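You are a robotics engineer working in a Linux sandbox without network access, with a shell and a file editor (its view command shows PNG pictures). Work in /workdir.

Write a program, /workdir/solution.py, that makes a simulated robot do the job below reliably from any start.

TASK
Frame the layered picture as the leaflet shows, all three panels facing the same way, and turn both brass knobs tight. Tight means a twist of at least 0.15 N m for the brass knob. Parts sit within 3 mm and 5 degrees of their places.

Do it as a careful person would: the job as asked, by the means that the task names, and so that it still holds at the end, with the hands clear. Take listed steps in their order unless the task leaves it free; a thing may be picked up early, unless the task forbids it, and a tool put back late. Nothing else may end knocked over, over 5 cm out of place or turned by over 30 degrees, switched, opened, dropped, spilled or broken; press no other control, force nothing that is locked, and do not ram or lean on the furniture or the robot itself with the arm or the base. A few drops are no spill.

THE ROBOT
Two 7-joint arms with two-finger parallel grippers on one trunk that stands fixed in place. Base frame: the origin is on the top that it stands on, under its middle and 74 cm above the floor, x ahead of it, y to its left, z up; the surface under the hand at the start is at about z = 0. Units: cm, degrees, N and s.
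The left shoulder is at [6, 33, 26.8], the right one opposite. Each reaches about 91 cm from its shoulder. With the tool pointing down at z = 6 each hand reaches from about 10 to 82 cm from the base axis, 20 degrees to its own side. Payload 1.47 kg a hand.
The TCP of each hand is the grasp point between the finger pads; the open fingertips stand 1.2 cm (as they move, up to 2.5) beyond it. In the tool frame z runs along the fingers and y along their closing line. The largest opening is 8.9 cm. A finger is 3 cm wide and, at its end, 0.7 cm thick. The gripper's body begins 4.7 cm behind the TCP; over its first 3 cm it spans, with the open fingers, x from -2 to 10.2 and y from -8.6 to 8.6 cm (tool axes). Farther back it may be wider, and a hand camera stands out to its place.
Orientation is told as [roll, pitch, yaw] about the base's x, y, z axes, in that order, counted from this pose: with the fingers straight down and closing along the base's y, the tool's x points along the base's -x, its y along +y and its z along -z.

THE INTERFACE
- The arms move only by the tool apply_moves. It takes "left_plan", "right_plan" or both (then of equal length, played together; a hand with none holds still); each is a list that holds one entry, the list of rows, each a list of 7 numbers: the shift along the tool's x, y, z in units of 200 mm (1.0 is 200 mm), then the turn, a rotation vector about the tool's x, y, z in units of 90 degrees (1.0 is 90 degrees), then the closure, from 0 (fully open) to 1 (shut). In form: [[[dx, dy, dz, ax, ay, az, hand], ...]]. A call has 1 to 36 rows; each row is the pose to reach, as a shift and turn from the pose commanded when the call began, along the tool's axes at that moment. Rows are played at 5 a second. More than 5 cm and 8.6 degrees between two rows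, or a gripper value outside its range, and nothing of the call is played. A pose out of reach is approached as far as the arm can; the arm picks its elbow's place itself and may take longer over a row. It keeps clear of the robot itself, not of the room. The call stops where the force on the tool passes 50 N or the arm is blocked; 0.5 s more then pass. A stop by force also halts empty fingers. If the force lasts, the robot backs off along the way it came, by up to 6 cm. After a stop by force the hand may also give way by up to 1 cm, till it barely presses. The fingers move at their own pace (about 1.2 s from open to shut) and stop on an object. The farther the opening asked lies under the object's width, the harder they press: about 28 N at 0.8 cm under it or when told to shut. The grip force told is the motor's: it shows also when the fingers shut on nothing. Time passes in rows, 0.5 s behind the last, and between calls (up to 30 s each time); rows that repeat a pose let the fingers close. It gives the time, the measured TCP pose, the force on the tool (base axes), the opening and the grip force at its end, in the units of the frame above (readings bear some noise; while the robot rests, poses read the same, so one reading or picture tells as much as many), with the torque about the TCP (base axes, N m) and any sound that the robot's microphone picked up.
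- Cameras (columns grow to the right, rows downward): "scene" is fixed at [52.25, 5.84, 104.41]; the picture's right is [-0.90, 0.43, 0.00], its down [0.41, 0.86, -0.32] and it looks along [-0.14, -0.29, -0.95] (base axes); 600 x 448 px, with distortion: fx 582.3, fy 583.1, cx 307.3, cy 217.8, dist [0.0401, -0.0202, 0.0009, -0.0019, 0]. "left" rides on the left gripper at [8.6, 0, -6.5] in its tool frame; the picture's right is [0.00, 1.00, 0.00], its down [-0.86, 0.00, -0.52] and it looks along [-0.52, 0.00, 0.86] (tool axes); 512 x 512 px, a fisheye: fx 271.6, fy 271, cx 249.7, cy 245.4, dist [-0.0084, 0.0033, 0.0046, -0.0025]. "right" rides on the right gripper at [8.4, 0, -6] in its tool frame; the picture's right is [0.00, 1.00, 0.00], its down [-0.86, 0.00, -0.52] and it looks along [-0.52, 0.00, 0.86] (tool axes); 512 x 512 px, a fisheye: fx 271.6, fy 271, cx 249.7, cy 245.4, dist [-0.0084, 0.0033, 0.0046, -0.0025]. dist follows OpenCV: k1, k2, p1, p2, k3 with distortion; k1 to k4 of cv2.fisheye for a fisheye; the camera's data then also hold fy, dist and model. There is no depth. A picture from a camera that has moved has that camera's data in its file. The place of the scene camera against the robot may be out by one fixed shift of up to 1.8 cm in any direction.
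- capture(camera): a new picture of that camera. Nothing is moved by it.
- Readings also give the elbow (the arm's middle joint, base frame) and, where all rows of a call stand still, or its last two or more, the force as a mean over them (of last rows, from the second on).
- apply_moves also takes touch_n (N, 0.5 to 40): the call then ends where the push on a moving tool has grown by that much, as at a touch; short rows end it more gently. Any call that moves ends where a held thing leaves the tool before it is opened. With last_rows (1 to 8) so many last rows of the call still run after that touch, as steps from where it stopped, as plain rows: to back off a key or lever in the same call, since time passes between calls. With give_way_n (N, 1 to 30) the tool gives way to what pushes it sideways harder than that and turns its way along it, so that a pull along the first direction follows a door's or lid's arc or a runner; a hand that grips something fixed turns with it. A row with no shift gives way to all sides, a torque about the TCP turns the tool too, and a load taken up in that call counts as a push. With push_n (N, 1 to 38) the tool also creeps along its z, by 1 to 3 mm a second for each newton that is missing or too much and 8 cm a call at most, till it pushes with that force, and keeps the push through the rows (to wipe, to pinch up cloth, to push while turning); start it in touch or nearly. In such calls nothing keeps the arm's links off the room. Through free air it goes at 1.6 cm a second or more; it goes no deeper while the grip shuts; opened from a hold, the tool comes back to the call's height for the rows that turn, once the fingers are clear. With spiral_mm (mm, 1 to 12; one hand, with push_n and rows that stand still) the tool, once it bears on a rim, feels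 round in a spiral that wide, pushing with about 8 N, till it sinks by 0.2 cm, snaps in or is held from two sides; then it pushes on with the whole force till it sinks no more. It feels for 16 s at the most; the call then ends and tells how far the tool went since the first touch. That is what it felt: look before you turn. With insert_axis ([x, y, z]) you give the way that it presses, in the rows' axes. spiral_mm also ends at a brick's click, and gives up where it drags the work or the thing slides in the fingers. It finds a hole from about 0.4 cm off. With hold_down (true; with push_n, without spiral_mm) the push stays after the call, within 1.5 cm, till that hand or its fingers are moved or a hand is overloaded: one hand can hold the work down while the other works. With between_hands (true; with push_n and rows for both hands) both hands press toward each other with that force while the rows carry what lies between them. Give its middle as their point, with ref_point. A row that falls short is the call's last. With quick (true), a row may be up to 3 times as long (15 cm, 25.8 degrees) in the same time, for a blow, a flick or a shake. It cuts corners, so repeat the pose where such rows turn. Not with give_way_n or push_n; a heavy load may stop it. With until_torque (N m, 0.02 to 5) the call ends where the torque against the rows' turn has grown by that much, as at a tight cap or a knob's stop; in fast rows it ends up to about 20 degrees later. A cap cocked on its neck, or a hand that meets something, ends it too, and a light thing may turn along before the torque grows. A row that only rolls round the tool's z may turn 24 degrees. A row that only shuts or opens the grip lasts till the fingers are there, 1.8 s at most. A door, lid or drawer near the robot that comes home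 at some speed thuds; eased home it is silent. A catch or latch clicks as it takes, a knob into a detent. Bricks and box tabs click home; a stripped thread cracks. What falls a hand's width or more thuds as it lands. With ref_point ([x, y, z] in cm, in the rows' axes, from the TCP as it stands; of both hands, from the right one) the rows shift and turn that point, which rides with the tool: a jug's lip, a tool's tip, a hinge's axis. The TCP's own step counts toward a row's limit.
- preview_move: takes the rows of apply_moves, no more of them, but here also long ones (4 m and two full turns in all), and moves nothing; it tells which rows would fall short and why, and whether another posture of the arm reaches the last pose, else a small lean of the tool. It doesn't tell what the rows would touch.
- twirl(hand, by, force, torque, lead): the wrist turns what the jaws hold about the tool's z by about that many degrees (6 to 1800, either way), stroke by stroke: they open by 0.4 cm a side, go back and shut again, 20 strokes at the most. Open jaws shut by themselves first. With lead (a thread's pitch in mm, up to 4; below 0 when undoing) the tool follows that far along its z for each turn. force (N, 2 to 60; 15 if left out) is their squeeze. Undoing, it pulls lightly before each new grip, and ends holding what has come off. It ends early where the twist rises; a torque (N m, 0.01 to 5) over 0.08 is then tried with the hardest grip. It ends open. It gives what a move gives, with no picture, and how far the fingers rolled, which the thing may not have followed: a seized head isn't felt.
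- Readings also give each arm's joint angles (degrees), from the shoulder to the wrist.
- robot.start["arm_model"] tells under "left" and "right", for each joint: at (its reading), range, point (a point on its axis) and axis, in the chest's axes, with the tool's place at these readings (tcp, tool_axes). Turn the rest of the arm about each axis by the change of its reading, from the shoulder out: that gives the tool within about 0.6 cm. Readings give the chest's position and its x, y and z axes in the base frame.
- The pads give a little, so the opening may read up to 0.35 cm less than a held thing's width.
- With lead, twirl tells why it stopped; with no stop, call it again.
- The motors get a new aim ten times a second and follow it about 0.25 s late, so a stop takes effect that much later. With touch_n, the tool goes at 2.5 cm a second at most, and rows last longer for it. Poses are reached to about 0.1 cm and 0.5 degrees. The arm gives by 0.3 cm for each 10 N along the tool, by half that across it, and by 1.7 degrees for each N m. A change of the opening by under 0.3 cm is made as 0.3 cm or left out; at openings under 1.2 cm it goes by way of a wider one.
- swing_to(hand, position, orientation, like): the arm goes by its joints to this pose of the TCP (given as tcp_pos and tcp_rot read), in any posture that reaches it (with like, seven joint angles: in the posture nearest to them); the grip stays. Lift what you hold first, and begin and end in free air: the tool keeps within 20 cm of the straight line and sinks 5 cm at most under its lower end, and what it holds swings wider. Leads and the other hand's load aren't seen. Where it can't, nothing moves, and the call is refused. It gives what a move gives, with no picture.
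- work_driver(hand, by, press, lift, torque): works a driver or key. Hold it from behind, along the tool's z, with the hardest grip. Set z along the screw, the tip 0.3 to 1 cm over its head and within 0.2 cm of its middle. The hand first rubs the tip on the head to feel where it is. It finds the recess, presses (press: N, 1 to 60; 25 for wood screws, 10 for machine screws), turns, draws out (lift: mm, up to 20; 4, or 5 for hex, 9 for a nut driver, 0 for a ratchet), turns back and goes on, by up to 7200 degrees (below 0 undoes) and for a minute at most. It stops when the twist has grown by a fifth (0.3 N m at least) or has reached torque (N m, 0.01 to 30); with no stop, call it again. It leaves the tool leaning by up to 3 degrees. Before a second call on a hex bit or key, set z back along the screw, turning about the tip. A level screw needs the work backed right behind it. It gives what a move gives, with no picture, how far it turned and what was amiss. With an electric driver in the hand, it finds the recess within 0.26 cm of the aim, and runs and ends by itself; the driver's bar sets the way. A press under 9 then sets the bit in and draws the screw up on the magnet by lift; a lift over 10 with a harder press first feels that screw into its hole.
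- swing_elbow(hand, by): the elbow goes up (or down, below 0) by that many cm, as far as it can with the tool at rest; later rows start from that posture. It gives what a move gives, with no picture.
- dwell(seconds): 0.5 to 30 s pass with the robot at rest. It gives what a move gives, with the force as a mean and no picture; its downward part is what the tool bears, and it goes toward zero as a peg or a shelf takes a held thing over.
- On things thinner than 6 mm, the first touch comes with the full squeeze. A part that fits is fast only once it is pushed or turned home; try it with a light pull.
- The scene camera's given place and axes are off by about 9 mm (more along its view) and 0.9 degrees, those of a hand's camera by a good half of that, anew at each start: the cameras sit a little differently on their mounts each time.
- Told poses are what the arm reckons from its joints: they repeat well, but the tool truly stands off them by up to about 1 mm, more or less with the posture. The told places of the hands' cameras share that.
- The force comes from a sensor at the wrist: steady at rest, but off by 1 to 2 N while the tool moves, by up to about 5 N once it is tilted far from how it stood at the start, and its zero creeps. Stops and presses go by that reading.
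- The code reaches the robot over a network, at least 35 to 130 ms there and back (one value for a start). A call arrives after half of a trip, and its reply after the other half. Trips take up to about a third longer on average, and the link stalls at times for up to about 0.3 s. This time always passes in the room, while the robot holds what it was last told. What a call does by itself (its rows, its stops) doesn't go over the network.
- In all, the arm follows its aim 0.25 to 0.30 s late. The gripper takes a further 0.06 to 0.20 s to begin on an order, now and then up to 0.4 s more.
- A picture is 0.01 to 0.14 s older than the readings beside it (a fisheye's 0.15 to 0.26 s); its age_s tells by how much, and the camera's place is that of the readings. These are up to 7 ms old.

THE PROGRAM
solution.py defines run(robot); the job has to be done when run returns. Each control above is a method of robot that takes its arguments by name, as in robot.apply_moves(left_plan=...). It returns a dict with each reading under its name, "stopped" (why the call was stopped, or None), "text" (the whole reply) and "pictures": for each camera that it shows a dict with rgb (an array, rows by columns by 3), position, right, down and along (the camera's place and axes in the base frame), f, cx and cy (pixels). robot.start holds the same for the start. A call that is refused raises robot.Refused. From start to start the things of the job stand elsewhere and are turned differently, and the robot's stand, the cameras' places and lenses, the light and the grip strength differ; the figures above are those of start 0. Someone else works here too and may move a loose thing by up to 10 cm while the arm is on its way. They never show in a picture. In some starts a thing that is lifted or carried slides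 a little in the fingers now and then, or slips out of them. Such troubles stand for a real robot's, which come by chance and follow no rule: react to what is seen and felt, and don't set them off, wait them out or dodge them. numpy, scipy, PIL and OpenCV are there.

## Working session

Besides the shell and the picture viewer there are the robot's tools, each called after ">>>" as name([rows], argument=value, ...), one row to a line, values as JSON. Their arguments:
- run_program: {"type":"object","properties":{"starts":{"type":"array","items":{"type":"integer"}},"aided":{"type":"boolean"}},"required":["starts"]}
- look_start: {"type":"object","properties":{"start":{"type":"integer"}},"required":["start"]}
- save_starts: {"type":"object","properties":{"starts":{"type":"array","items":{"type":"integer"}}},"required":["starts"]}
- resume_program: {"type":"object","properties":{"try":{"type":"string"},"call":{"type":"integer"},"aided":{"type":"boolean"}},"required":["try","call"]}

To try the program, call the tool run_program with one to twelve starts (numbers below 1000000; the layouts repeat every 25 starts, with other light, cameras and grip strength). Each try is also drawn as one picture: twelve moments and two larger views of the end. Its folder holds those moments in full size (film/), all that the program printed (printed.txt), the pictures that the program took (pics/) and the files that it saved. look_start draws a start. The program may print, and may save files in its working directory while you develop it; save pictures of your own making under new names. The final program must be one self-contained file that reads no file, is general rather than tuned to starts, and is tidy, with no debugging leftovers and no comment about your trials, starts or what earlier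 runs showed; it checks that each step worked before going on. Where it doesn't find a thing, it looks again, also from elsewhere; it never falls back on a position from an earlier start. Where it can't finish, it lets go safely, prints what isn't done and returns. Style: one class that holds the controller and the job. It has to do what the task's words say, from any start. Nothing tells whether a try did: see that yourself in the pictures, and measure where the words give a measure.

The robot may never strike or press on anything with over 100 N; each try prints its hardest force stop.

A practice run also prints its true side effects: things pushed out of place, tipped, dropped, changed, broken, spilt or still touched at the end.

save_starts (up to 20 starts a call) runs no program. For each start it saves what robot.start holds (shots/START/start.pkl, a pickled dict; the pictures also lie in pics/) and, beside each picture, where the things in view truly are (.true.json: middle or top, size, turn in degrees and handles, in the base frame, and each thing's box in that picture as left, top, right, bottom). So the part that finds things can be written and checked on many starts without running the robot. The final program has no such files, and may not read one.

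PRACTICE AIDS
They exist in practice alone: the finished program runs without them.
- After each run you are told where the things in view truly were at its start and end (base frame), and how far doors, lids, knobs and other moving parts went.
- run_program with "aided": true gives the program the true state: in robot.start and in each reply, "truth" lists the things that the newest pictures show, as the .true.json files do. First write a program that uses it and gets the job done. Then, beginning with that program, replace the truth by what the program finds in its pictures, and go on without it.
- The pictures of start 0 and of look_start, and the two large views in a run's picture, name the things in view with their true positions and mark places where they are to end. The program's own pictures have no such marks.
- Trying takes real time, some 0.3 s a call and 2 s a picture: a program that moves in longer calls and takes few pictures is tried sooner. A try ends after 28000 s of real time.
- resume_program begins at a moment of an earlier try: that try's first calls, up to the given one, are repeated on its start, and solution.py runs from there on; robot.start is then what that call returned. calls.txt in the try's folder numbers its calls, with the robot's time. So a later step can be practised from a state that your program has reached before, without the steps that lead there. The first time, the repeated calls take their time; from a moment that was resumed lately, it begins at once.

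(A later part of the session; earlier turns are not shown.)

```bash
cd /workdir && cat src/1_base.py
```

```text
"""Frames the layered picture: two posts, three panels, the rail and two brass knobs.

Lengths are in cm, angles in degrees, and poses are 4 x 4 matrices in the base frame.
"""
import itertools
from types import SimpleNamespace as Record

import cv2
import numpy as np
from scipy.spatial.transform import Rotation

X, Y, Z = np.eye(3)


# ---------------------------------------------------------------- geometry

def unit(v):
    return v / np.maximum(np.linalg.norm(v, axis=-1, keepdims=True), 1e-9)


def shift(x=0.0, y=0.0, z=0.0):
    pose = np.eye(4)
    pose[:3, 3] = x, y, z
    return pose


def turn(axis, degrees):
    """The turn about the axis 'x', 'y' or 'z'; an array of angles gives an array of poses."""
    angle = np.radians(degrees)
    i, j = {'x': (1, 2), 'y': (2, 0), 'z': (0, 1)}[axis]
    pose = np.tile(np.eye(4), np.shape(angle) + (1, 1))
    pose[..., i, i] = pose[..., j, j] = np.cos(angle)
    pose[..., j, i] = np.sin(angle)
    pose[..., i, j] = -np.sin(angle)
    return pose


def make_pose(position, axes):
    pose = shift(*position)
    pose[:3, :3] = axes
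    return pose


def pose_along(position, z_axis, x_hint):
    """The pose with the given z axis whose x axis is as near to the hint as can be."""
    z_axis = unit(z_axis)
    y_axis = unit(np.cross(z_axis, x_hint + np.array([1e-5, 2e-5, 3e-5])))
    return make_pose(position, np.column_stack([np.cross(y_axis, z_axis), y_axis, z_axis]))


def flat_pose(x, y, z, yaw):
    return shift(x, y, z) @ turn('z', yaw)


def inverse(pose):
    return np.linalg.inv(pose)


def place(pose, points):
    return np.asarray(points, float) @ pose[:3, :3].T + pose[:3, 3]


def twist(step):
    """The pose for a shift and a rotation vector."""
    return make_pose(step[:3], Rotation.from_rotvec(step[3:], degrees=True).as_matrix())


def step_between(a, b):
    """The shift and rotation vector, in the axes of pose a, that lead to pose b."""
    change = inverse(a) @ b
    return np.r_[change[:3, 3], Rotation.from_matrix(change[:3, :3]).as_rotvec(degrees=True)]


def apart(a, b):
    """The distance and the angle between two poses."""
    step = step_between(a, b)
    return np.linalg.norm(step[:3]), np.linalg.norm(step[3:])


def angle_between(a, b):
    return np.degrees(np.arccos(np.clip(np.sum(unit(a) * unit(b), axis=-1), -1, 1)))


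def ramp(value, zero, one):
    return np.clip((value - zero) / (one - zero), 0, 1)


def boxes(*ranges):
    """Boxes as rows of centre (3), axes (9) and half sizes (3), from their x, y and z ranges."""
    ranges = np.array(ranges, float).reshape(-1, 3, 2)
    axes = np.tile(np.eye(3).ravel(), (len(ranges), 1))
    return np.hstack([ranges.mean(2), axes, np.ptp(ranges, axis=2) / 2])


def unpack(solid):
    return solid[..., :3], solid[..., 3:12].reshape(solid.shape[:-1] + (3, 3)), solid[..., 12:]


def place_boxes(pose, solid):
    """The boxes moved by a pose, or by each of an array of poses."""
    centre, axes, half = unpack(solid)
    centre = centre @ np.swapaxes(pose[..., :3, :3], -1, -2) + pose[..., None, :3, 3]
    axes = (pose[..., None, :3, :3] @ axes).reshape(centre.shape[:-1] + (9,))
    return np.concatenate([centre, axes, np.broadcast_to(half, centre.shape)], -1)


def grown(solid, by):
    return solid + np.r_[np.zeros(12), np.full(3, by)]


def corners(solid):
    centre, axes, half = unpack(solid)
    signs = np.array(list(itertools.product((-1, 1), repeat=3)))
    return centre[..., None, :] + (signs * half[..., None, :]) @ np.swapaxes(axes, -1, -2)


def lowest(solid):
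    centre, axes, half = unpack(solid)
    return (centre[..., 2] - np.sum(np.abs(axes[..., 2, :]) * half, -1)).min(-1)


def clearance(moving, fixed, enough=4.0):
    """The least gap, up to `enough`, between each set of moving boxes and the fixed boxes."""
    gaps = np.full(len(moving), float(enough))
    centre, _, half = unpack(moving)
    radius = np.linalg.norm(half, axis=-1)
    for middle, frame, size in zip(*unpack(fixed)):
        local = (centre - middle) @ frame
        outside = np.linalg.norm(np.maximum(np.abs(local) - size, 0), axis=-1)
        near = np.nonzero((outside - radius < gaps[:, None]) & (gaps[:, None] > -1))
        if not len(near[0]):
            continue
        _, axes, extent = unpack(moving[near])
        axes = frame.T @ axes
        own = np.swapaxes(axes, 1, 2)
        crossed = unit(np.cross(np.eye(3)[None, :, None], own[:, None]).reshape(-1, 9, 3) + 1e-7)
        tests = np.concatenate([np.broadcast_to(np.eye(3), own.shape), own, crossed], 1)
        gap = (np.abs(tests @ local[near][:, :, None]) - np.abs(tests @ axes) @ extent[:, :, None])
        np.minimum.at(gaps, near[0], (gap[..., 0] - np.abs(tests) @ size).max(1))
    return gaps


def hidden(points, eye, solid):
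    """Which of the points lie behind or inside one of the boxes, as seen from the eye."""
    centre, _, half = unpack(solid)
    middle = points.mean(0)
    sight = eye - middle
    share = np.clip((centre - middle) @ sight / (sight @ sight), 0, 1)
    aside = np.linalg.norm(centre - middle - share[:, None] * sight, axis=1)
    spread = np.linalg.norm(points - middle, axis=1).max()
    centre, axes, half = unpack(solid[aside < np.linalg.norm(half, axis=1) + spread * (1 - share)])
    start = (points - centre[:, None]) @ axes
    ray = (eye - points) @ axes + 1e-9
    first, second = (-half[:, None] - start) / ray, (half[:, None] - start) / ray
    enter, leave = np.minimum(first, second).max(2), np.maximum(first, second).min(2)
    return ((enter < leave) & (leave > 0) & (leave < 1)).any(0)


# ---------------------------------------------------------------- the robot's build

HANDS = ('right', 'left')
OTHER = {'right': 'left', 'left': 'right'}
SHOULDER = {'right': np.array([6.0, -33.0, 26.8]), 'left': np.array([6.0, 33.0, 26.8])}
SENSE = {'right': np.ones(7), 'left': np.array([-1.0, 1, -1, 1, -1, 1, -1])}
JOINT_LOW = np.array([-175.0, -116, -175, 27, -175, -95, -175])
JOINT_HIGH = np.array([175.0, 118, 175, 181, 175, 178, 175])
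UPPER_ARM = np.array([5.25, 0, 29.3])
FOREARM = np.array([-7.75, 0, 34.25])
WRIST_TO_TCP = np.array([-7.6, 0, 24.68])
TOOL_DOWN = turn('y', 180)
FULL_OPENING = 8.9
HAND_CAMERA = (8.6, 0, -6.7)
LINKS = (boxes((-4.8, 4.8, -7, 7, 4, 20), (-3, 9.5, -7, 7, 20, 34)),
         boxes((-11.5, 3, -8, 8, -4, 15), (-11.7, -3.8, -5, 5, 15, 37)),
         boxes((-4, 4, -6, 6, -4, 4), (-11.6, -3.6, -4, 4, -4.5, 6)))
TRUNK = np.vstack([boxes(-4.6, 4.6, -2.2, 2.2, 0, 7.5), boxes(-2.2, 2.2, -4.6, 4.6, 0, 4.2),
                   boxes(-3.6, 3.6, -3.6, 3.6, 0, 6), boxes(-9.8, 7.7, -3.1, 3.1, 7.2, 11),
                   place_boxes(shift(0, 0, 10) @ turn('y', -14), boxes(-2.5, 2.5, -2, 2, 0, 90))])


def fingertip(opening):
    """How far the fingertips stand beyond the TCP."""
    return np.sqrt(30.25 - (opening / 2 - 0.9) ** 2) - 2.99


def gripper_boxes(opening):
    """The gripper in the tool frame: two pads, two fingers, four links, the body, the camera."""
    tip, side = fingertip(opening), opening / 2
    limbs = [(1.5, side, side + 0.7, tip - 4.2, tip), (1.3, side + 0.1, side + 1.35, tip - 5.4, tip - 1.1),
             (1.0, side + 0.3, side + 3.2, tip - 7.2, tip - 4.7),
             (0.9, side + 2.5, 5.35 + 0.73 * side, tip - 9.2, tip - 6.0)]
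    fingers = [(-x, x, s * y0, s * y1, z0, z1) for x, y0, y1, z0, z1 in limbs for s in (1, -1)]
    return boxes(*fingers, (-2.4, 2.4, -5.3, 5.3, -8.5, -4.7), (-3.7, 3.7, -5, 5, -19, -8.5),
                 (-5.8, -3, -1.8, 1.8, -12.2, -8.2), (3, 8, -0.6, 0.6, -12.6, -8.8),
                 (7.4, 10.8, -1.6, 1.6, -9.8, -6.0))


def link_poses(hand, joints):
    """The poses of the upper arm, the forearm, the wrist and the tool for arrays of joint angles."""
    q = np.moveaxis(np.asarray(joints, float) * SENSE[hand], -1, 0)
    upper = shift(*SHOULDER[hand]) @ turn('z', q[0]) @ turn('y', q[1]) @ turn('z', q[2])
    fore = upper @ shift(*UPPER_ARM) @ turn('y', q[3])
    wrist = fore @ shift(*FOREARM) @ turn('z', q[4]) @ turn('y', q[5])
    return upper, fore, wrist, wrist @ shift(*WRIST_TO_TCP) @ turn('z', 180 + q[6])


def arm_boxes(hand, joints):
    """The moving links: upper arm (two boxes), forearm (two) and wrist (two)."""
    return np.concatenate([place_boxes(pose, link) for pose, link in zip(link_poses(hand, joints), LINKS)], -2)


def column_boxes(hand):
    """The arm's foot, column and shoulder."""
    column = [place_boxes(turn('z', yaw), boxes(-4.5, 4.5, -1.9, 1.9, 0, 21)) for yaw in (0, 45, 90, 135)]
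    rest = boxes((-5.5, 5.5, -5.5, 5.5, 0, 1), (-9, 0, -2.5, 2.5, 0, 7), (-5.5, 5.5, -5.5, 5.5, 20, 32))
    return place_boxes(shift(*SHOULDER[hand][:2]), np.vstack(column + [rest]))


def all_postures(hand, tools, step):
    """Inverse kinematics over a sweep of the last joint: the tool's index and the joint angles."""
    roll = np.arange(-168, 168.1, step)
    wrist = tools[:, None, :3, :3] @ turn('z', 180 - roll)[:, :3, :3]
    reach = tools[:, None, :3, 3] - SHOULDER[hand] - wrist @ WRIST_TO_TCP
    upper, fore = np.linalg.norm(UPPER_ARM), np.linalg.norm(FOREARM)
    bend = (np.sum(reach ** 2, -1) - upper ** 2 - fore ** 2) / (2 * upper * fore)
    index, which = np.nonzero(np.abs(bend) < 0.97)
    wrist, reach, roll = wrist[index, which], unit(reach[index, which]), roll[which]
    elbow = np.degrees(np.arccos(bend[index, which])) + angle_between(UPPER_ARM, FOREARM)
    bent = turn('y', elbow)[:, :3, :3]
    local = unit(UPPER_ARM + bent @ FOREARM)
    a, b = np.sum(reach * wrist[:, :, 2], 1), -np.sum(reach * wrist[:, :, 0], 1)
    cosine = np.sum(local * bent[:, :, 2], 1) / np.hypot(a, b)
    keep = np.repeat(np.nonzero(np.abs(cosine) < 1)[0], 2)
    index, wrist, reach, bent, local = (v[keep] for v in (index, wrist, reach, bent, local))
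    pitch = np.arctan2(b, a)[keep] + np.resize([1, -1], len(keep)) * np.arccos(cosine[keep])
    along = np.cos(pitch)[:, None] * wrist[:, :, 2] - np.sin(pitch)[:, None] * wrist[:, :, 0]

    def frame(u, v):
        normal = unit(np.cross(u, v))
        return np.stack([u, normal, np.cross(u, normal)], 2)

    arm = frame(reach, along) @ np.swapaxes(frame(local, bent[:, :, 2]), 1, 2)
    rest = np.swapaxes(arm @ bent, 1, 2) @ wrist
    lean = np.where(arm[:, 2, 0] < 0, 1, -1)
    joints = np.degrees(np.column_stack([
        np.arctan2(lean * arm[:, 1, 2], lean * arm[:, 0, 2]), lean * np.arccos(np.clip(arm[:, 2, 2], -1, 1)),
        np.arctan2(lean * arm[:, 2, 1], -lean * arm[:, 2, 0]), np.radians(elbow[keep]),
        np.arctan2(-rest[:, 0, 1], rest[:, 1, 1]), pitch, np.radians(roll[keep])]))
    joints = (joints * SENSE[hand] + 180) % 360 - 180
    inside = joint_room(joints).min(1) > 5
    return index[inside], joints[inside]


def joint_room(joints):
    return np.minimum(joints - JOINT_LOW, JOINT_HIGH - joints)


def follow(hand, joints, tools):
    """The postures next to the given ones that reach the tool poses, and which of them do."""
    scale = np.array([20, 20, 20, 1])
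    for _ in range(4):
        poses = link_poses(hand, joints[:, None] + 0.01 * np.eye(8, 7, -1))[3]
        slopes = 100 * ((poses[:, 1:] - poses[:, :1]) * scale).reshape(-1, 7, 16)
        miss = ((tools - poses[:, 0]) * scale).reshape(-1, 16, 1)
        change = np.linalg.solve(slopes @ np.swapaxes(slopes, 1, 2) + 1e-4 * np.eye(7), slopes @ miss)
        joints = joints + np.clip(change[..., 0], -15, 15)
    return joints, (np.abs(miss).max((1, 2)) < 0.1) & (joint_room(joints).min(1) > 4)


def strain(joints):
    """How awkward the postures are."""
    return ((joints[:, 2] / 50) ** 2 + 0.3 * (joints[:, 4] / 90) ** 2 + 0.5 * ramp(joints[:, 5], 20, -10)
            + np.sum(ramp(joint_room(joints), 30, 5) ** 2, 1))


def self_clearance(hand, joints, gripper):
    """The least gap that an arm, with these boxes in its tool frame, leaves to itself and its column."""
    upper, fore, wrist, tool = link_poses(hand, joints)
    gripper = place_boxes(tool, gripper)
    end = np.concatenate([place_boxes(wrist, LINKS[2]), gripper], 1)
    return np.min([clearance(np.concatenate([place_boxes(fore, LINKS[1]), end], 1), column_boxes(hand)),
                   clearance(place_boxes(inverse(upper), end), LINKS[0]),
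                   clearance(place_boxes(inverse(fore), gripper), LINKS[1]) + 2], 0)


# ---------------------------------------------------------------- the things' shapes

# What tells a surface from its surroundings: weights of the logarithms of red, green and blue.
NONE, ANY, BLACK, PALE, BRASS, WOOD, GREEN, BLUE, PINK = range(9)
CONTRAST = np.array([[0, 0, 0], [0, 0, 0], [-0.3, -0.5, -0.2], [0.7, 0, 0.5], [0.7, 0.1, -0.8],
                     [1.0, 0.3, -0.7], [-0.6, 0.4, -0.5], [-0.7, 0, 0.7], [0.7, -1.4, 0.7]])

PLINTH_TOP = 2.8
SOCKET = 9.7
POST_HEIGHT = 12.5
STUD_TOP = 15.1
TENON = 1.5
GROOVE_PITCH = 1.4
RAIL_HEIGHT = 1.6
PANEL_HALF = 9.05
RACK_FLOOR = 1.0
RACK_TOP = 2.4
RACK_PITCH = 5.25
KNOB_BASE = -1.2
KNOB_PROFILE = np.array([(1.12, -1.2), (1.28, -1.02), (1.28, 0.0), (1.08, 0.36), (0.96, 0.62),
                         (0.76, 0.9), (0.52, 1.08), (0.27, 1.19), (0, 1.23)])


def panel_top(name, x):
    """The height of a panel's upper edge along its length."""
    mean, swing, crest, wave = {'meadow': (4.9, 0.5, 0, 9.05), 'hills': (7.5, 1.3, -4.3, 13.6),
                                'sky': (12.4, 0, 0, 1)}[name]
    return mean + swing * np.cos(2 * np.pi * (x - crest) / wave)


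def edge(a, b, first, second, outline, crease, spacing=0.8, weight=1.0):
    """Samples of the edge between two faces: point, direction, the faces' normals, the contrast
    where it is an outline, the contrast where both faces are seen, and the length it stands for."""
    a, b = np.array(a, float), np.array(b, float)
    length = np.linalg.norm(b - a)
    count = max(1, round(length / spacing))
    points = a + ((np.arange(count) + 0.5) / count)[:, None] * (b - a)
    rest = np.r_[unit(b - a), first, second, outline, crease, weight * length / count]
    return np.hstack([points, np.tile(rest, (count, 1))])


def box_edges(ranges, outline, crease, spacing=0.8, skip=None, top=None):
    """The edges of a box, but for those round the face with the normal `skip`."""
    centre, _, half = unpack(boxes(ranges)[0])
    rows = []
    for (i, j), s, t in itertools.product(((2, 0), (2, 1), (0, 1)), (1, -1), (1, -1)):
        first, second, along = s * np.eye(3)[i], t * np.eye(3)[j], np.eye(3)[3 - i - j] * half
        if skip is None or max(first @ skip, second @ skip) < 0.5:
            middle = centre + (first + second) * half
            rows.append(edge(middle - along, middle + along, first, second, outline,
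                             top if top and first[2] > 0 else crease, min(spacing, along.sum() / 2)))
    return np.vstack(rows)


def hole_edges(rim, normal, contrast, spacing=0.4, weight=2.0):
    """The edges of a hole whose rim runs anticlockwise about the normal."""
    rim = np.array(rim, float)
    return np.vstack([edge(a, b, normal, np.cross(normal, unit(b - a)), contrast, contrast, spacing, weight)
                      for a, b in zip(rim, np.roll(rim, -1, 0))])


def circle(x, z, radius, count=10):
    angles = np.arange(count) * 2 * np.pi / count
    radius = radius / np.cos(np.pi / count)
    return np.column_stack([x + radius * np.cos(angles), radius * np.sin(angles), np.full(count, z)])


def plinth_shape():
    body = (-12.5, 12.5, -4.25, 4.25, 0, PLINTH_TOP)
    rim = np.array([(0.635, 1.535, 0), (-0.635, 1.535, 0), (-0.635, -1.535, 0), (0.635, -1.535, 0)])
    sockets = [hole_edges(rim + (x, 0, PLINTH_TOP), Z, PALE) for x in (SOCKET, -SOCKET)]
    return Record(solid=boxes(body), edges=np.vstack([box_edges(body, PALE, NONE, 1, -Z, PALE)] + sockets))


def post_shape():
    tenon = (-0.6, 0.6, -1.5, 1.5, -TENON, 0)
    walls = [-2.3, -1.75, -1.05, -0.35, 0.35, 1.05, 1.75, 2.3]
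    rows = [box_edges((-0.8, 1.2, -2.3, 2.3, 0, POST_HEIGHT), BLACK, NONE, skip=X),
            box_edges(tenon, ANY, NONE, skip=Z)]
    for k, y in enumerate(walls):
        side, outer = (Y if k % 2 else -Y), k in (0, 7)
        rows.append(edge((1.2, y, 0), (1.2, y, POST_HEIGHT), X, side, BLACK, NONE) if outer else
                    edge((1.2, y, 0), (1.2, y, POST_HEIGHT), X, side, NONE, ANY, 1.5, 0.4))
        for z, end in ((0, -Z), (POST_HEIGHT, Z)) if k < 7 else ():
            x = 0.6 if k % 2 else 1.2
            rows.append(edge((x, y, z), (x, walls[k + 1], z), end, X, BLACK, NONE))
    ribs = [(0.5, 1.2, walls[k], walls[k + 1], 0, POST_HEIGHT) for k in (0, 2, 4, 6)]
    return Record(edges=np.vstack(rows), solid=boxes(
        (-0.8, 0.6, -2.3, 2.3, 0, POST_HEIGHT), tenon, (-0.2, 0.2, -0.2, 0.2, POST_HEIGHT, STUD_TOP), *ribs))


def rail_shape():
    body = (-11.3, 11.3, -2.3, 2.3, -RAIL_HEIGHT / 2, RAIL_HEIGHT / 2)
    holes = [hole_edges(circle(x, s * RAIL_HEIGHT / 2, 0.4)[::s], s * Z, PALE)
             for x in (SOCKET, -SOCKET) for s in (1, -1)]
    return Record(solid=boxes(body), edges=np.vstack([box_edges(body, BLACK, NONE, 1)] + holes))


def panel_shape(name, paint):
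    """A panel stands on its origin, with the painted face toward -y."""
    xs = np.linspace(-PANEL_HALF, PANEL_HALF, 25)
    rim = [(-PANEL_HALF, 0)] + list(zip(xs, panel_top(name, xs))) + [(PANEL_HALF, 0), (-PANEL_HALF, 0)]
    rows = []
    for (x0, z0), (x1, z1) in zip(rim, rim[1:]):
        out = unit(np.array([z0 - z1, 0, x1 - x0]))
        rows += [edge((x0, -0.2, z0), (x1, -0.2, z1), -Y, out, WOOD if out[2] > 0.5 else ANY, paint),
                 edge((x0, 0.2, z0), (x1, 0.2, z1), Y, out, WOOD, BLACK if out[2] > 0.5 else NONE)]
    for x, end in ((PANEL_HALF, X), (-PANEL_HALF, -X)):
        for z, face in ((panel_top(name, x), Z), (0, -Z)):
            rows.append(edge((x, -0.1, z), (x, 0.1, z), face, end, WOOD, PALE, 0.07, 12))
    slices = [(a, b, -0.2, 0.2, 0, panel_top(name, np.linspace(a, b, 5)).min())
              for a, b in zip(xs[::3], xs[3::3])]
    return Record(solid=boxes(*slices), edges=np.vstack(rows))


def leaflet_shape():
    lean, sheet = shift(0, -9.7, 0.4) @ turn('x', -30), (-21, 21, 0, 0.2, 0, 30.2)
    rows = box_edges(sheet, PALE, NONE, 3)
    rows[:, :12] = (rows[:, :12].reshape(-1, 3) @ lean[:3, :3].T).reshape(-1, 12)
    rows[:, :3] += lean[:3, 3]
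    prop = boxes((-19, 19, -9, 9.7, 0, 0.5), (-17, 17, -2, 9, 0, 12), (-17, 17, 3.5, 7, 12, 22))
    return Record(solid=np.vstack([place_boxes(lean, boxes(sheet)), prop]), edges=rows)


def stand_shape(base, block):
    return Record(solid=boxes(base, block), edges=np.vstack(
        [box_edges(base, BRASS, NONE, 1.5, top=PALE), box_edges(block, NONE, NONE, 1.5, -Z, PALE)]))


def round_edges(kind, eye):
    """The outlines of the round shapes, which depend on where they are seen from."""
    if kind == 'post':
        side = unit(np.cross(Z, eye))
        far, top = np.cross(Z, side), STUD_TOP * Z
        return [edge(0.3 * s + (POST_HEIGHT + 0.2) * Z, 0.3 * s + top - 0.2 * Z, s - far, s + far,
                     BRASS, NONE, 0.45, 2) for s in (side, -side)] + [
            edge(top + 0.24 * s - 0.05 * side, top + 0.24 * s + 0.05 * side, Z, s, BRASS, NONE, 1, 10)
            for s in (far, -far)]
    if kind != 'knob':
        return []
    frame = pose_along(np.zeros(3), eye, X)
    sight, out = frame[:3, 2], unit(place(frame, circle(0, 0, 1, 32)))
    normal = unit(out + sight * 1.25 / np.linalg.norm(eye))
    radial = unit(normal * (1, 1, 0))
    extent = np.column_stack([np.sum(normal * radial, 1), normal[:, 2]]) @ KNOB_PROFILE.T
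    radius, height = KNOB_PROFILE[extent.argmax(1)].T
    outline = np.hstack([radial * radius[:, None] + Z * height[:, None], np.cross(sight, out),
                         normal + sight, normal - sight, np.tile([BRASS, NONE, 0.3], (len(out), 1))])
    return [outline] + ([hole_edges(circle(0, KNOB_BASE, 0.33)[::-1], -Z, ANY, weight=1)]
                        if sight[2] < -0.45 else [])


PANELS = ('meadow', 'hills', 'sky')
SHAPES = {
    'plinth': plinth_shape(), 'post': post_shape(), 'rail': rail_shape(), 'leaflet': leaflet_shape(),
    'meadow': panel_shape('meadow', GREEN), 'hills': panel_shape('hills', BLUE), 'sky': panel_shape('sky', PINK),
    'knob': Record(solid=boxes((-1.15, 1.15, -1.15, 1.15, KNOB_BASE, 0.3), (-0.7, 0.7, -0.7, 0.7, 0, 1.15)),
                   edges=np.zeros((0, 15))),
    'board': stand_shape((-12.5, 12.5, -11, 11, 0, 0.8), (-7.5, 7.5, 4.25, 9.75, 0.8, 2.6)),
    'rack': stand_shape((-10.75, 10.75, -8, 8, 0, RACK_FLOOR), (-10, 10, -7.25, 7.25, RACK_FLOOR, RACK_TOP)),
}


def new_thing(kind, pose, base=None):
    """A thing may sit in a base, or be in a hand, which holds it at a pose in the tool frame."""
    return Record(kind=kind, pose=pose, base=base, hand=None, hold=None, done=False)


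def solid_of(thing):
    return place_boxes(thing.pose, SHAPES[thing.kind].solid)


def middle_of(thing):
    points = corners(SHAPES[thing.kind].solid).reshape(-1, 3)
    return place(thing.pose, (points.min(0) + points.max(0)) / 2)


# ---------------------------------------------------------------- grasps

SPINS = turn('z', np.arange(0, 360, 30))


def new_grasp(point, side, lean, depth, width, cost, slide=0.0, exact=True):
    """A grasp from above, turned by `side` and leaned about the closing line, whose fingertips
    stand `depth` beyond the point. Its pose is the tool's in the frame of the thing. Only an exact
    one will do for fitting the thing into the frame."""
    pose = (shift(*point) @ turn('z', side) @ TOOL_DOWN @ turn('y', lean)
            @ shift(slide, 0, depth - fingertip(width)))
    opening = width + (0.9 if width < 1 else 1.4)
    return Record(pose=pose, width=width, opening=opening, cost=cost, exact=exact,
                  solid=np.vstack([gripper_boxes(opening), gripper_boxes(width)[:2]]))


def post_grasps():
    for side, lean, height in itertools.product((0, 90, 180, 270), range(-105, 106, 15), (10.5, 8.5, 6)):
        width = 2.0 if side % 180 else 4.6
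        cost = abs(lean) / 150 + 0.6 * (lean > 20) + 0.2 * (width < 3) + 0.1 * abs(height - 9)
        yield new_grasp((0.2, 0, height), side, lean, 1.5, width, cost)
        if abs(lean) >= 30 and width > 3:
            depth = (0.7 - 1.5 * abs(np.cos(np.radians(lean)))) / abs(np.sin(np.radians(lean)))
            yield new_grasp((0.2, 0, height), side, lean, depth, width, cost + 0.8 - 0.4 * depth)


def panel_grasps(name):
    """A panel's pose in the fingers can be seen only if the camera looks at its end from outside."""
    for side, lean, x, overlap in itertools.product((0, 180), range(-50, 51, 10), np.arange(-6, 6.1, 0.75), (1.5, 2.7)):
        cost = abs(lean) / 40 + abs(x) / 4 + 0.8 * (2.7 - overlap)
        grasp = new_grasp((x, 0, panel_top(name, x) - overlap + 1), side, lean, 1.0, 0.4, cost)
        grasp.exact = abs(place(grasp.pose, HAND_CAMERA)[0]) > PANEL_HALF + 1.5
        yield grasp


def rail_grasps():
    for side, lean, x in itertools.product((0, 180), range(-45, 46, 15), (0, -2, 2, -4, 4, -6, 6)):
        depth = (0.5 - 1.5 * abs(np.sin(np.radians(lean)))) / np.cos(np.radians(lean))
        yield new_grasp((x, 0, 0), side, lean, depth, 4.6, abs(lean) / 40 + abs(x) / 4)


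def knob_grasps():
    yield new_grasp((0, 0, -0.85), 0, 0, 0, 2.55, 0)
    for lean, slide in itertools.product(range(-165, 181, 15), (-0.7, -0.35, 0, 0.35, 0.7)):
        depth = 0.15 + 0.6 * ramp(abs(abs(lean) - 90), 50, 0)
        yield new_grasp((0, 0, -0.5), 0, lean, depth, 2.55, 0.5 + abs(slide) / 2, slide, False)


def usable_grasps(kind, grasps):
    """Those of the grasps in which only the fingers are near the thing."""
    grasps = list(grasps)
    bodies = np.array([place_boxes(grasp.pose, grasp.solid[8:13]) for grasp in grasps])
    return list(itertools.compress(grasps, clearance(bodies, SHAPES[kind].solid) > 0.5))


GRASPS = {kind: usable_grasps(kind, grasps) for kind, grasps in [
    ('post', post_grasps()), ('rail', rail_grasps()), ('knob', knob_grasps()),
    *[(name, panel_grasps(name)) for name in PANELS]]}


def new_spot(base, poses, depth=0.0, drops=(0,), final=False):
    """A place for a thing: poses that are all as good, in the frame of a base or of the room, how
    deep it sits there, and the heights from which it may be let go."""
    return Record(base=base, depth=depth, final=final, poses=[shift(z=drop) @ pose for drop in drops for pose in poses],
                  costs=[2 * np.sqrt(drop) for drop in drops for _ in poses])


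def spot_pose(spot, pose):
    return pose if spot.base is None else spot.base.pose @ pose


def way_out(tools, depth):
    """The poses through which the tool leaves with a thing that sits so deep: up, then away."""
    risen = shift(z=depth + 0.7) @ tools
    return risen, shift(z=4) @ risen if depth else risen @ shift(z=-6)


# ---------------------------------------------------------------- pictures

# Where the survey looks from: hand, distance and bearing from its shoulder, height, turn of the tool.
SURVEY = (('right', 46, -48, 40, -40), ('left', 46, -50, 40, 0), ('left', 34, -60, 40, 60),
          ('left', 34, -35, 40, 30), ('right', 60, -38, 36, 0), ('right', 60, -15, 36, 0),
          ('right', 36, -25, 40, 100), ('right', 42, 25, 40, 0), ('right', 32, 0, 40, -30))
CELL = 0.5
GRID = np.stack(np.meshgrid(np.arange(-25, 105, CELL), np.arange(-105, 45, CELL)), -1).astype(np.float32)

# How far a fit may move a thing: three shifts and three turns, as standard deviations.
LOOSE = (1.0, 1.0, 0.6, 8.0, 8.0, 10.0)
FLAT = (1.5, 1.5, 0.01, 0.02, 0.02, 10.0)
GRIPPED = (0.8, 0.05, 0.8, 1.0, 8.0, 1.0)
SLOTTED = (0.08, 0.04, 0.01, 1.5, 0.03, 0.2)
KNOWN = (0.07, 0.07, 0.05, 0.3, 0.4, 0.3)


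def project(lens, camera, points):
    """The pixels at which a fisheye camera at the given pose sees the points."""
    local = (points - camera[:3, 3].astype(points.dtype)) @ camera[:3, :3].astype(points.dtype)
    aside = np.hypot(local[..., 0], local[..., 1]) + 1e-9
    angle = np.minimum(np.arctan2(aside, local[..., 2]), 1.4)
    k, square = [float(v) for v in lens['dist']], angle * angle
    scale = angle * (1 + square * (k[0] + square * (k[1] + square * (k[2] + square * k[3])))) / aside
    return np.stack([lens['cx'] + lens['f'] * scale * local[..., 0],
                     lens['cy'] + lens['fy'] * scale * local[..., 1]], -1)


def sample(image, pixels, how=cv2.INTER_LINEAR):
    """The image's values at a list or a table of pixels; 0 outside."""
    values = cv2.remap(image, np.array(pixels, np.float32, ndmin=3), None, how)
    return values[0] if pixels.ndim == 2 else values


def materials(rgb):
    """How much each pixel looks like each material, with the table top as the colour reference."""
    image = cv2.GaussianBlur(rgb.astype(np.float32), (0, 0), 0.8) + 4
    r, g, b = np.moveaxis(image, 2, 0)
    top = (g * g > 1.22 * r * b) & (g > b) & (g > r) & (r > 0.55 * g) & (b > 0.6 * g) & (g > 45)
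    tone = np.log(image / (np.percentile(image[top], 65, axis=0) if top.sum() > 500 else (118, 145, 122)))
    light, red, blue = tone[..., 1], tone[..., 0] - tone[..., 1], tone[..., 2] - tone[..., 1]
    table = ramp(np.hypot(red, blue), 0.13, 0.07) * ramp(light, -1.25, -0.95)
    floor = ramp(red, 0.33, 0.39) * ramp(np.abs(blue), 0.12, 0.08) * ramp(light, -1.2, -1.0)
    grey = ramp(blue, 0.08, 0.12) * ramp(red, 0.36, 0.3) * ramp(light, -0.15, -0.35)
    found = dict(
        table=table, floor=floor,
        black=np.maximum(grey, ramp(light, -0.8, -1.05) * (1 - table) * (1 - floor))
        * ramp(blue, 0.4, 0.3) * ramp(blue, -0.45, -0.3),
        pale=ramp(np.abs(red - 0.26), 0.11, 0.07) * ramp(np.abs(blue - 0.05), 0.12, 0.08) * ramp(light, -0.4, -0.2),
        wood=ramp(red, 0.27, 0.33) * ramp(blue, -0.08, -0.14) * ramp(blue, -0.48, -0.38) * ramp(light, -1.2, -1),
        brass=ramp(red, 0.15, 0.27) * ramp(red, 0.85, 0.75) * ramp(blue, -0.35, -0.45),
        meadow=ramp(red, 0.3, 0.2) * ramp(blue, -0.25, -0.4),
        hills=ramp(blue, 0.35, 0.5),
        sky=ramp(red, 0.42, 0.5) * ramp(blue, 0.06, 0.12))
    return {name: (255 * share).astype(np.uint8) for name, share in found.items()}


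def patch_kernel(patches, yaw, cell):
    """A filter that sums the weighted means over rectangles (weight, x, y, length, width)."""
    reach = int(max(np.hypot(abs(x) + a / 2, abs(y) + b / 2) for _, x, y, a, b in patches) / cell) + 1
    steps = np.arange(-reach, reach + 1) * cell
    local = np.stack(np.meshgrid(steps, steps), -1) @ turn('z', yaw)[:2, :2]
    kernel = np.zeros(local.shape[:2], np.float32)
    for weight, x, y, length, width in patches:
        inside = ramp((np.abs(local - (x, y)) - (length / 2, width / 2)).max(-1), cell / 2, -cell / 2)
        kernel += weight * inside / inside.sum()
    return kernel


def framed(length, width, rim=1.5, weight=0.6):
    """A rectangle that counts for a match, within a frame that counts against it."""
    x, y = (length + rim) / 2 + 0.5, (width + rim) / 2 + 0.5
    return [(1, 0, 0, length, width)] + [patch for s in (1, -1) for patch in (
        (-weight / 4, s * x, 0, rim, width), (-weight / 4, 0, s * y, length, rim))]


def best_matches(layers, yaws, least, count, thin=1, spacing=3.0):
    """The best places (x, y, yaw) for patterns of patches on plan maps."""
    grid = GRID[::thin, ::thin]
    scores = np.array([sum(cv2.filter2D(plan[::thin, ::thin], -1, patch_kernel(patches, yaw, CELL * thin),
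                                        borderType=cv2.BORDER_CONSTANT) for plan, patches in layers)
                       for yaw in yaws])
    best, which = scores.max(0), scores.argmax(0)
    found = []
    while len(found) < count and best.max() > least:
        cell = np.unravel_index(best.argmax(), best.shape)
        found.append((*grid[cell].astype(float), yaws[which[cell]]))
        best[np.linalg.norm(grid - grid[cell], axis=-1) < spacing] = -1
    return found
```

```bash
cd /workdir && cat src/2_motion.py
```

```text
class PictureFramer:
    """The robot's controller and its job. A step that doesn't work raises a RuntimeError."""

    def __init__(self, robot):
        self.robot = robot
        self.reading = robot.start
        self.closure = dict.fromkeys(HANDS, 0.0)
        self.parked = set()
        self.mount = {}
        self.calibrated = set()
        self.things = []
        self.wall = boxes()
        self.table = np.ones(GRID.shape[:2], bool)
        self.bare = ~self.table

    def all_of(self, *kinds):
        return [thing for thing in self.things if thing.kind in kinds]

    def family(self, thing):
        """The thing and all that sits in it."""
        return [thing] + [other for other in self.things if other.base is thing]

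    def others(self, things):
        return [other for other in self.things if not any(other is thing for thing in things)]

    def relocate(self, thing, pose):
        change = pose @ inverse(thing.pose)
        for member in self.family(thing)[1:]:
            member.pose = change @ member.pose
        thing.pose = pose

    # ------------------------------------------------------------ moving

    def tool(self, hand):
        axes = Rotation.from_euler('xyz', self.reading[hand + '_tcp_rot'], degrees=True).as_matrix()
        return make_pose(self.reading[hand + '_tcp_pos'], axes) @ TOOL_DOWN

    def width(self, hand):
        return self.reading[hand + '_grip_width']

    def joints(self, hand):
        return np.array(self.reading[hand + '_joint angles'], float)

    def held(self, hand):
        return [thing for thing in self.things if thing.hand == hand]

    def hand_solid(self, hand):
        """The gripper and what it holds, in the tool frame."""
        return np.vstack([gripper_boxes(self.width(hand))] + [
            place_boxes(thing.hold, SHAPES[thing.kind].solid) for thing in self.held(hand)])

    def arm_solid(self, hand):
        return np.vstack([column_boxes(hand), arm_boxes(hand, self.joints(hand)),
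                          place_boxes(self.tool(hand), self.hand_solid(hand))])

    def obstacles(self, hand, ignore=()):
        things = [solid_of(thing) for thing in self.others([*ignore, *self.held(hand)])]
        return np.vstack([TRUNK, self.wall, column_boxes(OTHER[hand])] + things)

    def note(self, reply):
        """Takes in a reply's readings. True if the call ran to its end."""
        self.reading = reply
        for hand in HANDS:
            for thing in self.held(hand):
                thing.pose = self.tool(hand) @ thing.hold
                if self.width(hand) < 0.6 * thing.grasp.width:
                    thing.hand = None
                    raise RuntimeError(f'the {thing.kind} slipped out of the fingers')
        return not reply['stopped']

    def play(self, hand, path, **options):
        """Plays a row for each pose of the path. True if nothing stopped it."""
        for first in range(0, len(path), 36):
            rows = [(step_between(self.tool(hand), pose) / (20, 20, 20, 90, 90, 90)).tolist() + [self.closure[hand]]
                    for pose in path[first:first + 36]]
            if not self.note(self.robot.apply_moves(**{hand + '_plan': [rows]}, **options)):
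                return False
        return True

    def glide(self, hand, *poses, pace=3.5, **options):
        """Moves in straight lines through the poses, by `pace` cm a row. True if nothing stopped it."""
        path, last = [], self.tool(hand)
        for pose in poses:
            step = step_between(last, pose)
            count = int(max(np.linalg.norm(step[:3]), np.linalg.norm(step[3:]) / 2.3) / pace) + 1
            path += [last @ twist(step * k / count) for k in range(1, count + 1)]
            last = pose
        return self.play(hand, path, **options)

    def move(self, hand, *poses, **options):
        """Glides through free air."""
        if not self.glide(hand, *poses, **options) or apart(self.tool(hand), poses[-1])[0] > 0.6:
            raise RuntimeError(f'the {hand} hand did not get through: {self.reading["stopped"] or "out of reach"}')

    def grip(self, hand, opening):
        closure = float(1 - opening / FULL_OPENING)
        if closure != self.closure[hand]:
            self.closure[hand] = closure
            self.play(hand, [self.tool(hand)])

    def swing(self, hand, joints):
        """Goes to the posture by the joints; in halves if that is far from straight, or is refused."""
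        postures = np.linspace(self.joints(hand), joints, 3)
        tools = link_poses(hand, postures)[3]
        first, middle, last = tools[:, :3, 3]
        if np.linalg.norm(middle - (first + last) / 2) < 12 and middle[2] > min(first[2], last[2]) - 2:
            angles = Rotation.from_matrix((tools[2] @ TOOL_DOWN)[:3, :3]).as_euler('xyz', degrees=True)
            try:
                if self.note(self.robot.swing_to(hand=hand, position=last.tolist(), orientation=angles.tolist(),
                                                 like=joints.tolist())):
                    return
                raise RuntimeError(f'the {hand} arm was stopped: {self.reading["stopped"]}')
            except self.robot.Refused:
                if np.ptp(postures, axis=0).max() < 12:
                    raise
        self.swing(hand, postures[1])
        self.swing(hand, joints)

    def travel(self, hand, joints):
        """Takes the arm to the posture, clear of everything."""
        self.park(OTHER[hand])
        self.parked.discard(hand)
        self.take_route(hand, joints)

    def take_route(self, hand, joints):
        for refusals in range(5):
            route = next(itertools.islice(self.routes(hand, joints), 2 * refusals, None), None)
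            if route is None:
                break
            try:
                for posture, straight in route:
                    if straight:
                        self.move(hand, link_poses(hand, posture)[3])
                    else:
                        self.swing(hand, posture)
                return
            except self.robot.Refused:
                continue
        raise RuntimeError(f'no free way was found for the {hand} arm')

    def park(self, hand):
        """Folds the arm up, away from the work."""
        if hand in self.parked:
            return
        tools = np.array([self.ready_pose(hand, 28, azimuth, 40) for azimuth in range(-120, 121, 10)])
        costs, postures = self.postures(hand, [tools], self.hand_solid(hand), self.obstacles(hand), 2.5)
        work = np.array([thing.pose[:3, 3] for thing in self.others(self.all_of('leaflet'))] + [SHOULDER[OTHER[hand]]])
        costs -= np.linalg.norm(tools[:, None, :2, 3] - work[:, :2], axis=2).min(1).clip(0, 38) / 10
        costs += np.abs(postures - self.joints(hand))[:, 0] / 500
        self.take_route(hand, postures[costs.argmin()])
        self.parked.add(hand)

    @staticmethod
    def ready_pose(hand, radius, azimuth, height, spin=0):
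        """A pose with the tool pointing down, at a distance and a bearing from the shoulder."""
        return flat_pose(*SHOULDER[hand][:2], height, azimuth) @ flat_pose(radius, 0, 0, 180 + spin) @ TOOL_DOWN

    # ------------------------------------------------------------ planning

    def postures(self, hand, stages, gripper, obstacles, margin):
        """For tool poses that run through the stages, the cost (infinite if it can't be done)
        and the posture at the last stage."""
        count = len(stages[0])
        gripper = np.broadcast_to(gripper, (count,) + gripper.shape[-2:])
        gaps = np.full(count, 4.0)
        for tools in stages + [(a + b) / 2 for a, b in zip(stages, stages[1:])]:
            free = gaps > margin
            solid = place_boxes(tools[free], gripper[free])
            gaps[free] = np.min([gaps[free], clearance(solid, obstacles, margin + 1), lowest(solid)], 0)
        index, joints = all_postures(hand, stages[0][gaps > margin], 8)
        index, cost = np.nonzero(gaps > margin)[0][index], strain(joints)
        order = np.lexsort((cost, index))
        rank = np.arange(len(order)) - np.searchsorted(index[order], index[order])
        costs, postures = np.full(count, np.inf), np.zeros((count, 7))
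        for batch in (order[rank < 2], order[(rank >= 2) & (rank % 2 == 0)]):
            batch = batch[cost[batch] + 1 < costs[index[batch]]]
            which, posture, total = index[batch], joints[batch], cost[batch]
            for tools in stages:
                posture, reached = follow(hand, posture, tools[which])
                arm = arm_boxes(hand, posture)
                room = np.min([clearance(arm, obstacles) - 1, lowest(arm) - 1,
                               self_clearance(hand, posture, gripper[which])], 0)
                total = np.maximum(total, strain(posture) + 2 * ramp(room, 2.5, 0))
                which, posture, total = (v[reached & (room > 0)] for v in (which, posture, total))
            for k in np.argsort(-total):
                if total[k] < costs[which[k]]:
                    costs[which[k]], postures[which[k]] = total[k], posture[k]
        return costs + ramp(gaps, margin + 0.7, margin), postures

    def routes(self, hand, goal):
        """Clear routes to the posture, the shortest first: straight up, by the joints, straight down.
        A route is a list of postures, each with whether the tool goes there in a straight line."""
        start, gripper = self.joints(hand), self.hand_solid(hand)
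        obstacles = np.vstack([self.obstacles(hand), grown(self.arm_solid(OTHER[hand]), 1)])

        def room(postures):
            solid = np.concatenate([arm_boxes(hand, postures), place_boxes(link_poses(hand, postures)[3], gripper)], 1)
            return solid[..., :3], np.min([clearance(solid, obstacles, 3), lowest(solid),
                                           self_clearance(hand, postures, gripper) + 1.5], 0)

        ends, end_room = room(np.array([start, goal]))

        def clear(first, last):
            places, gaps = room(np.linspace(first, last, int(np.abs(last - first).max() / 3) + 3)[1:])
            gone = np.linalg.norm(places[:, None] - ends, axis=3).max(2)
            return np.all(gaps > np.minimum(2.5, (np.minimum(end_room * 0.8, end_room - 0.1) + 0.06 * gone).min(1)))

        def lifts(posture):
            found = [posture]
            while len(found) < 7:
                higher, reached = follow(hand, found[-1][None], shift(z=5) @ link_poses(hand, found[-1])[3])
                if not reached[0] or not clear(found[-1], higher[0]):
                    break
                found.append(higher[0])
            return found

        def length(*postures):
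            return np.linalg.norm(np.diff(postures, axis=0) * (1, 1, 1, 1, 0.6, 0.6, 0.4), axis=1).sum()

        pairs = sorted(itertools.product(lifts(start), lifts(goal)), key=lambda pair: length(start, *pair, goal))
        chance = np.random.default_rng(0)
        detours = [(up, (up + down) / 2 + chance.normal(0, spread, 7), down)
                   for spread in np.linspace(10, 50, 300) for up, down in [pairs[chance.integers(len(pairs))]]]
        for route in pairs + detours:
            if all(joint_room(via).min() > 5 and room(via[None])[1][0] > 2.5 for via in route[1:-1]) and all(
                    clear(a, b) for a, b in zip(route, route[1:])):
                yield ([(route[0], True)] * (route[0] is not start) + [(posture, False) for posture in route[1:]]
                       + [(goal, True)] * (route[-1] is not goal))

    def ways(self, thing, spot, hand, grasps):
        """For each grasp that can do it, the best way to take the thing from the spot or set it there."""
        if not grasps:
            return []
        tools = np.array([spot_pose(spot, pose) @ grasp.pose for pose in spot.poses for grasp in grasps])
        gripper = np.array([grasp.solid for grasp in grasps] * len(spot.poses))
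        costs, postures = self.postures(hand, [tools, *way_out(tools, spot.depth)], gripper,
                                        self.obstacles(hand, [thing]), 0.12)
        middles = np.repeat([middle_of(new_thing(thing.kind, spot_pose(spot, pose))) for pose in spot.poses], len(grasps), 0)
        costs += 0.15 * np.abs(np.cross(middles - (tools @ (0, 0, 1.5, 1))[:, :3], tools[:, :3, 1])[:, 2])
        costs = costs.reshape(len(spot.poses), -1) + np.array(spot.costs)[:, None]
        return [Record(cost=costs[k, g] + grasp.cost / 2, hand=hand, grasp=grasp, spot=spot, pose=spot.poses[k],
                       joints=postures[k * len(grasps) + g])
                for g, (grasp, k) in enumerate(zip(grasps, costs.argmin(0))) if costs[k, g] < np.inf]

    def transfers(self, thing, source, targets):
        """For each target that can be reached, the cheapest pair of ways that takes the thing there."""
        found = {}
        for hand in HANDS:
            effort = 0.7 * (hand in self.parked) + 1.0 * (hand not in self.calibrated)
            picks = sorted(self.ways(thing, source, hand, GRASPS[thing.kind]), key=lambda way: way.cost)[:200]
            picks = {id(way.grasp): way for way in picks}
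            for k, target in enumerate(targets):
                grasps = [way.grasp for way in picks.values() if way.grasp.exact or not target.final]
                for put in self.ways(thing, target, hand, grasps):
                    pick = picks[id(put.grasp)]
                    transfer = Record(cost=effort + pick.cost + put.cost, pick=pick, put=put)
                    if k not in found or transfer.cost < found[k].cost:
                        found[k] = transfer
        return sorted(found.values(), key=lambda transfer: transfer.cost)

    def plan(self, thing, source, goals, rests, regrasps):
        """The first transfer of the cheapest series that takes the thing to a goal, or None."""
        options = self.transfers(thing, source, goals)[:1]
        if regrasps and not (options and options[0].cost < 6):
            for transfer in self.transfers(thing, source, rests)[:6]:
                onward = self.plan(thing, transfer.put.spot, goals, rests, regrasps - 1)
                if onward:
                    transfer.cost += 2.5 + onward.cost
                    options.append(transfer)
        return min(options, key=lambda transfer: transfer.cost, default=None)
```

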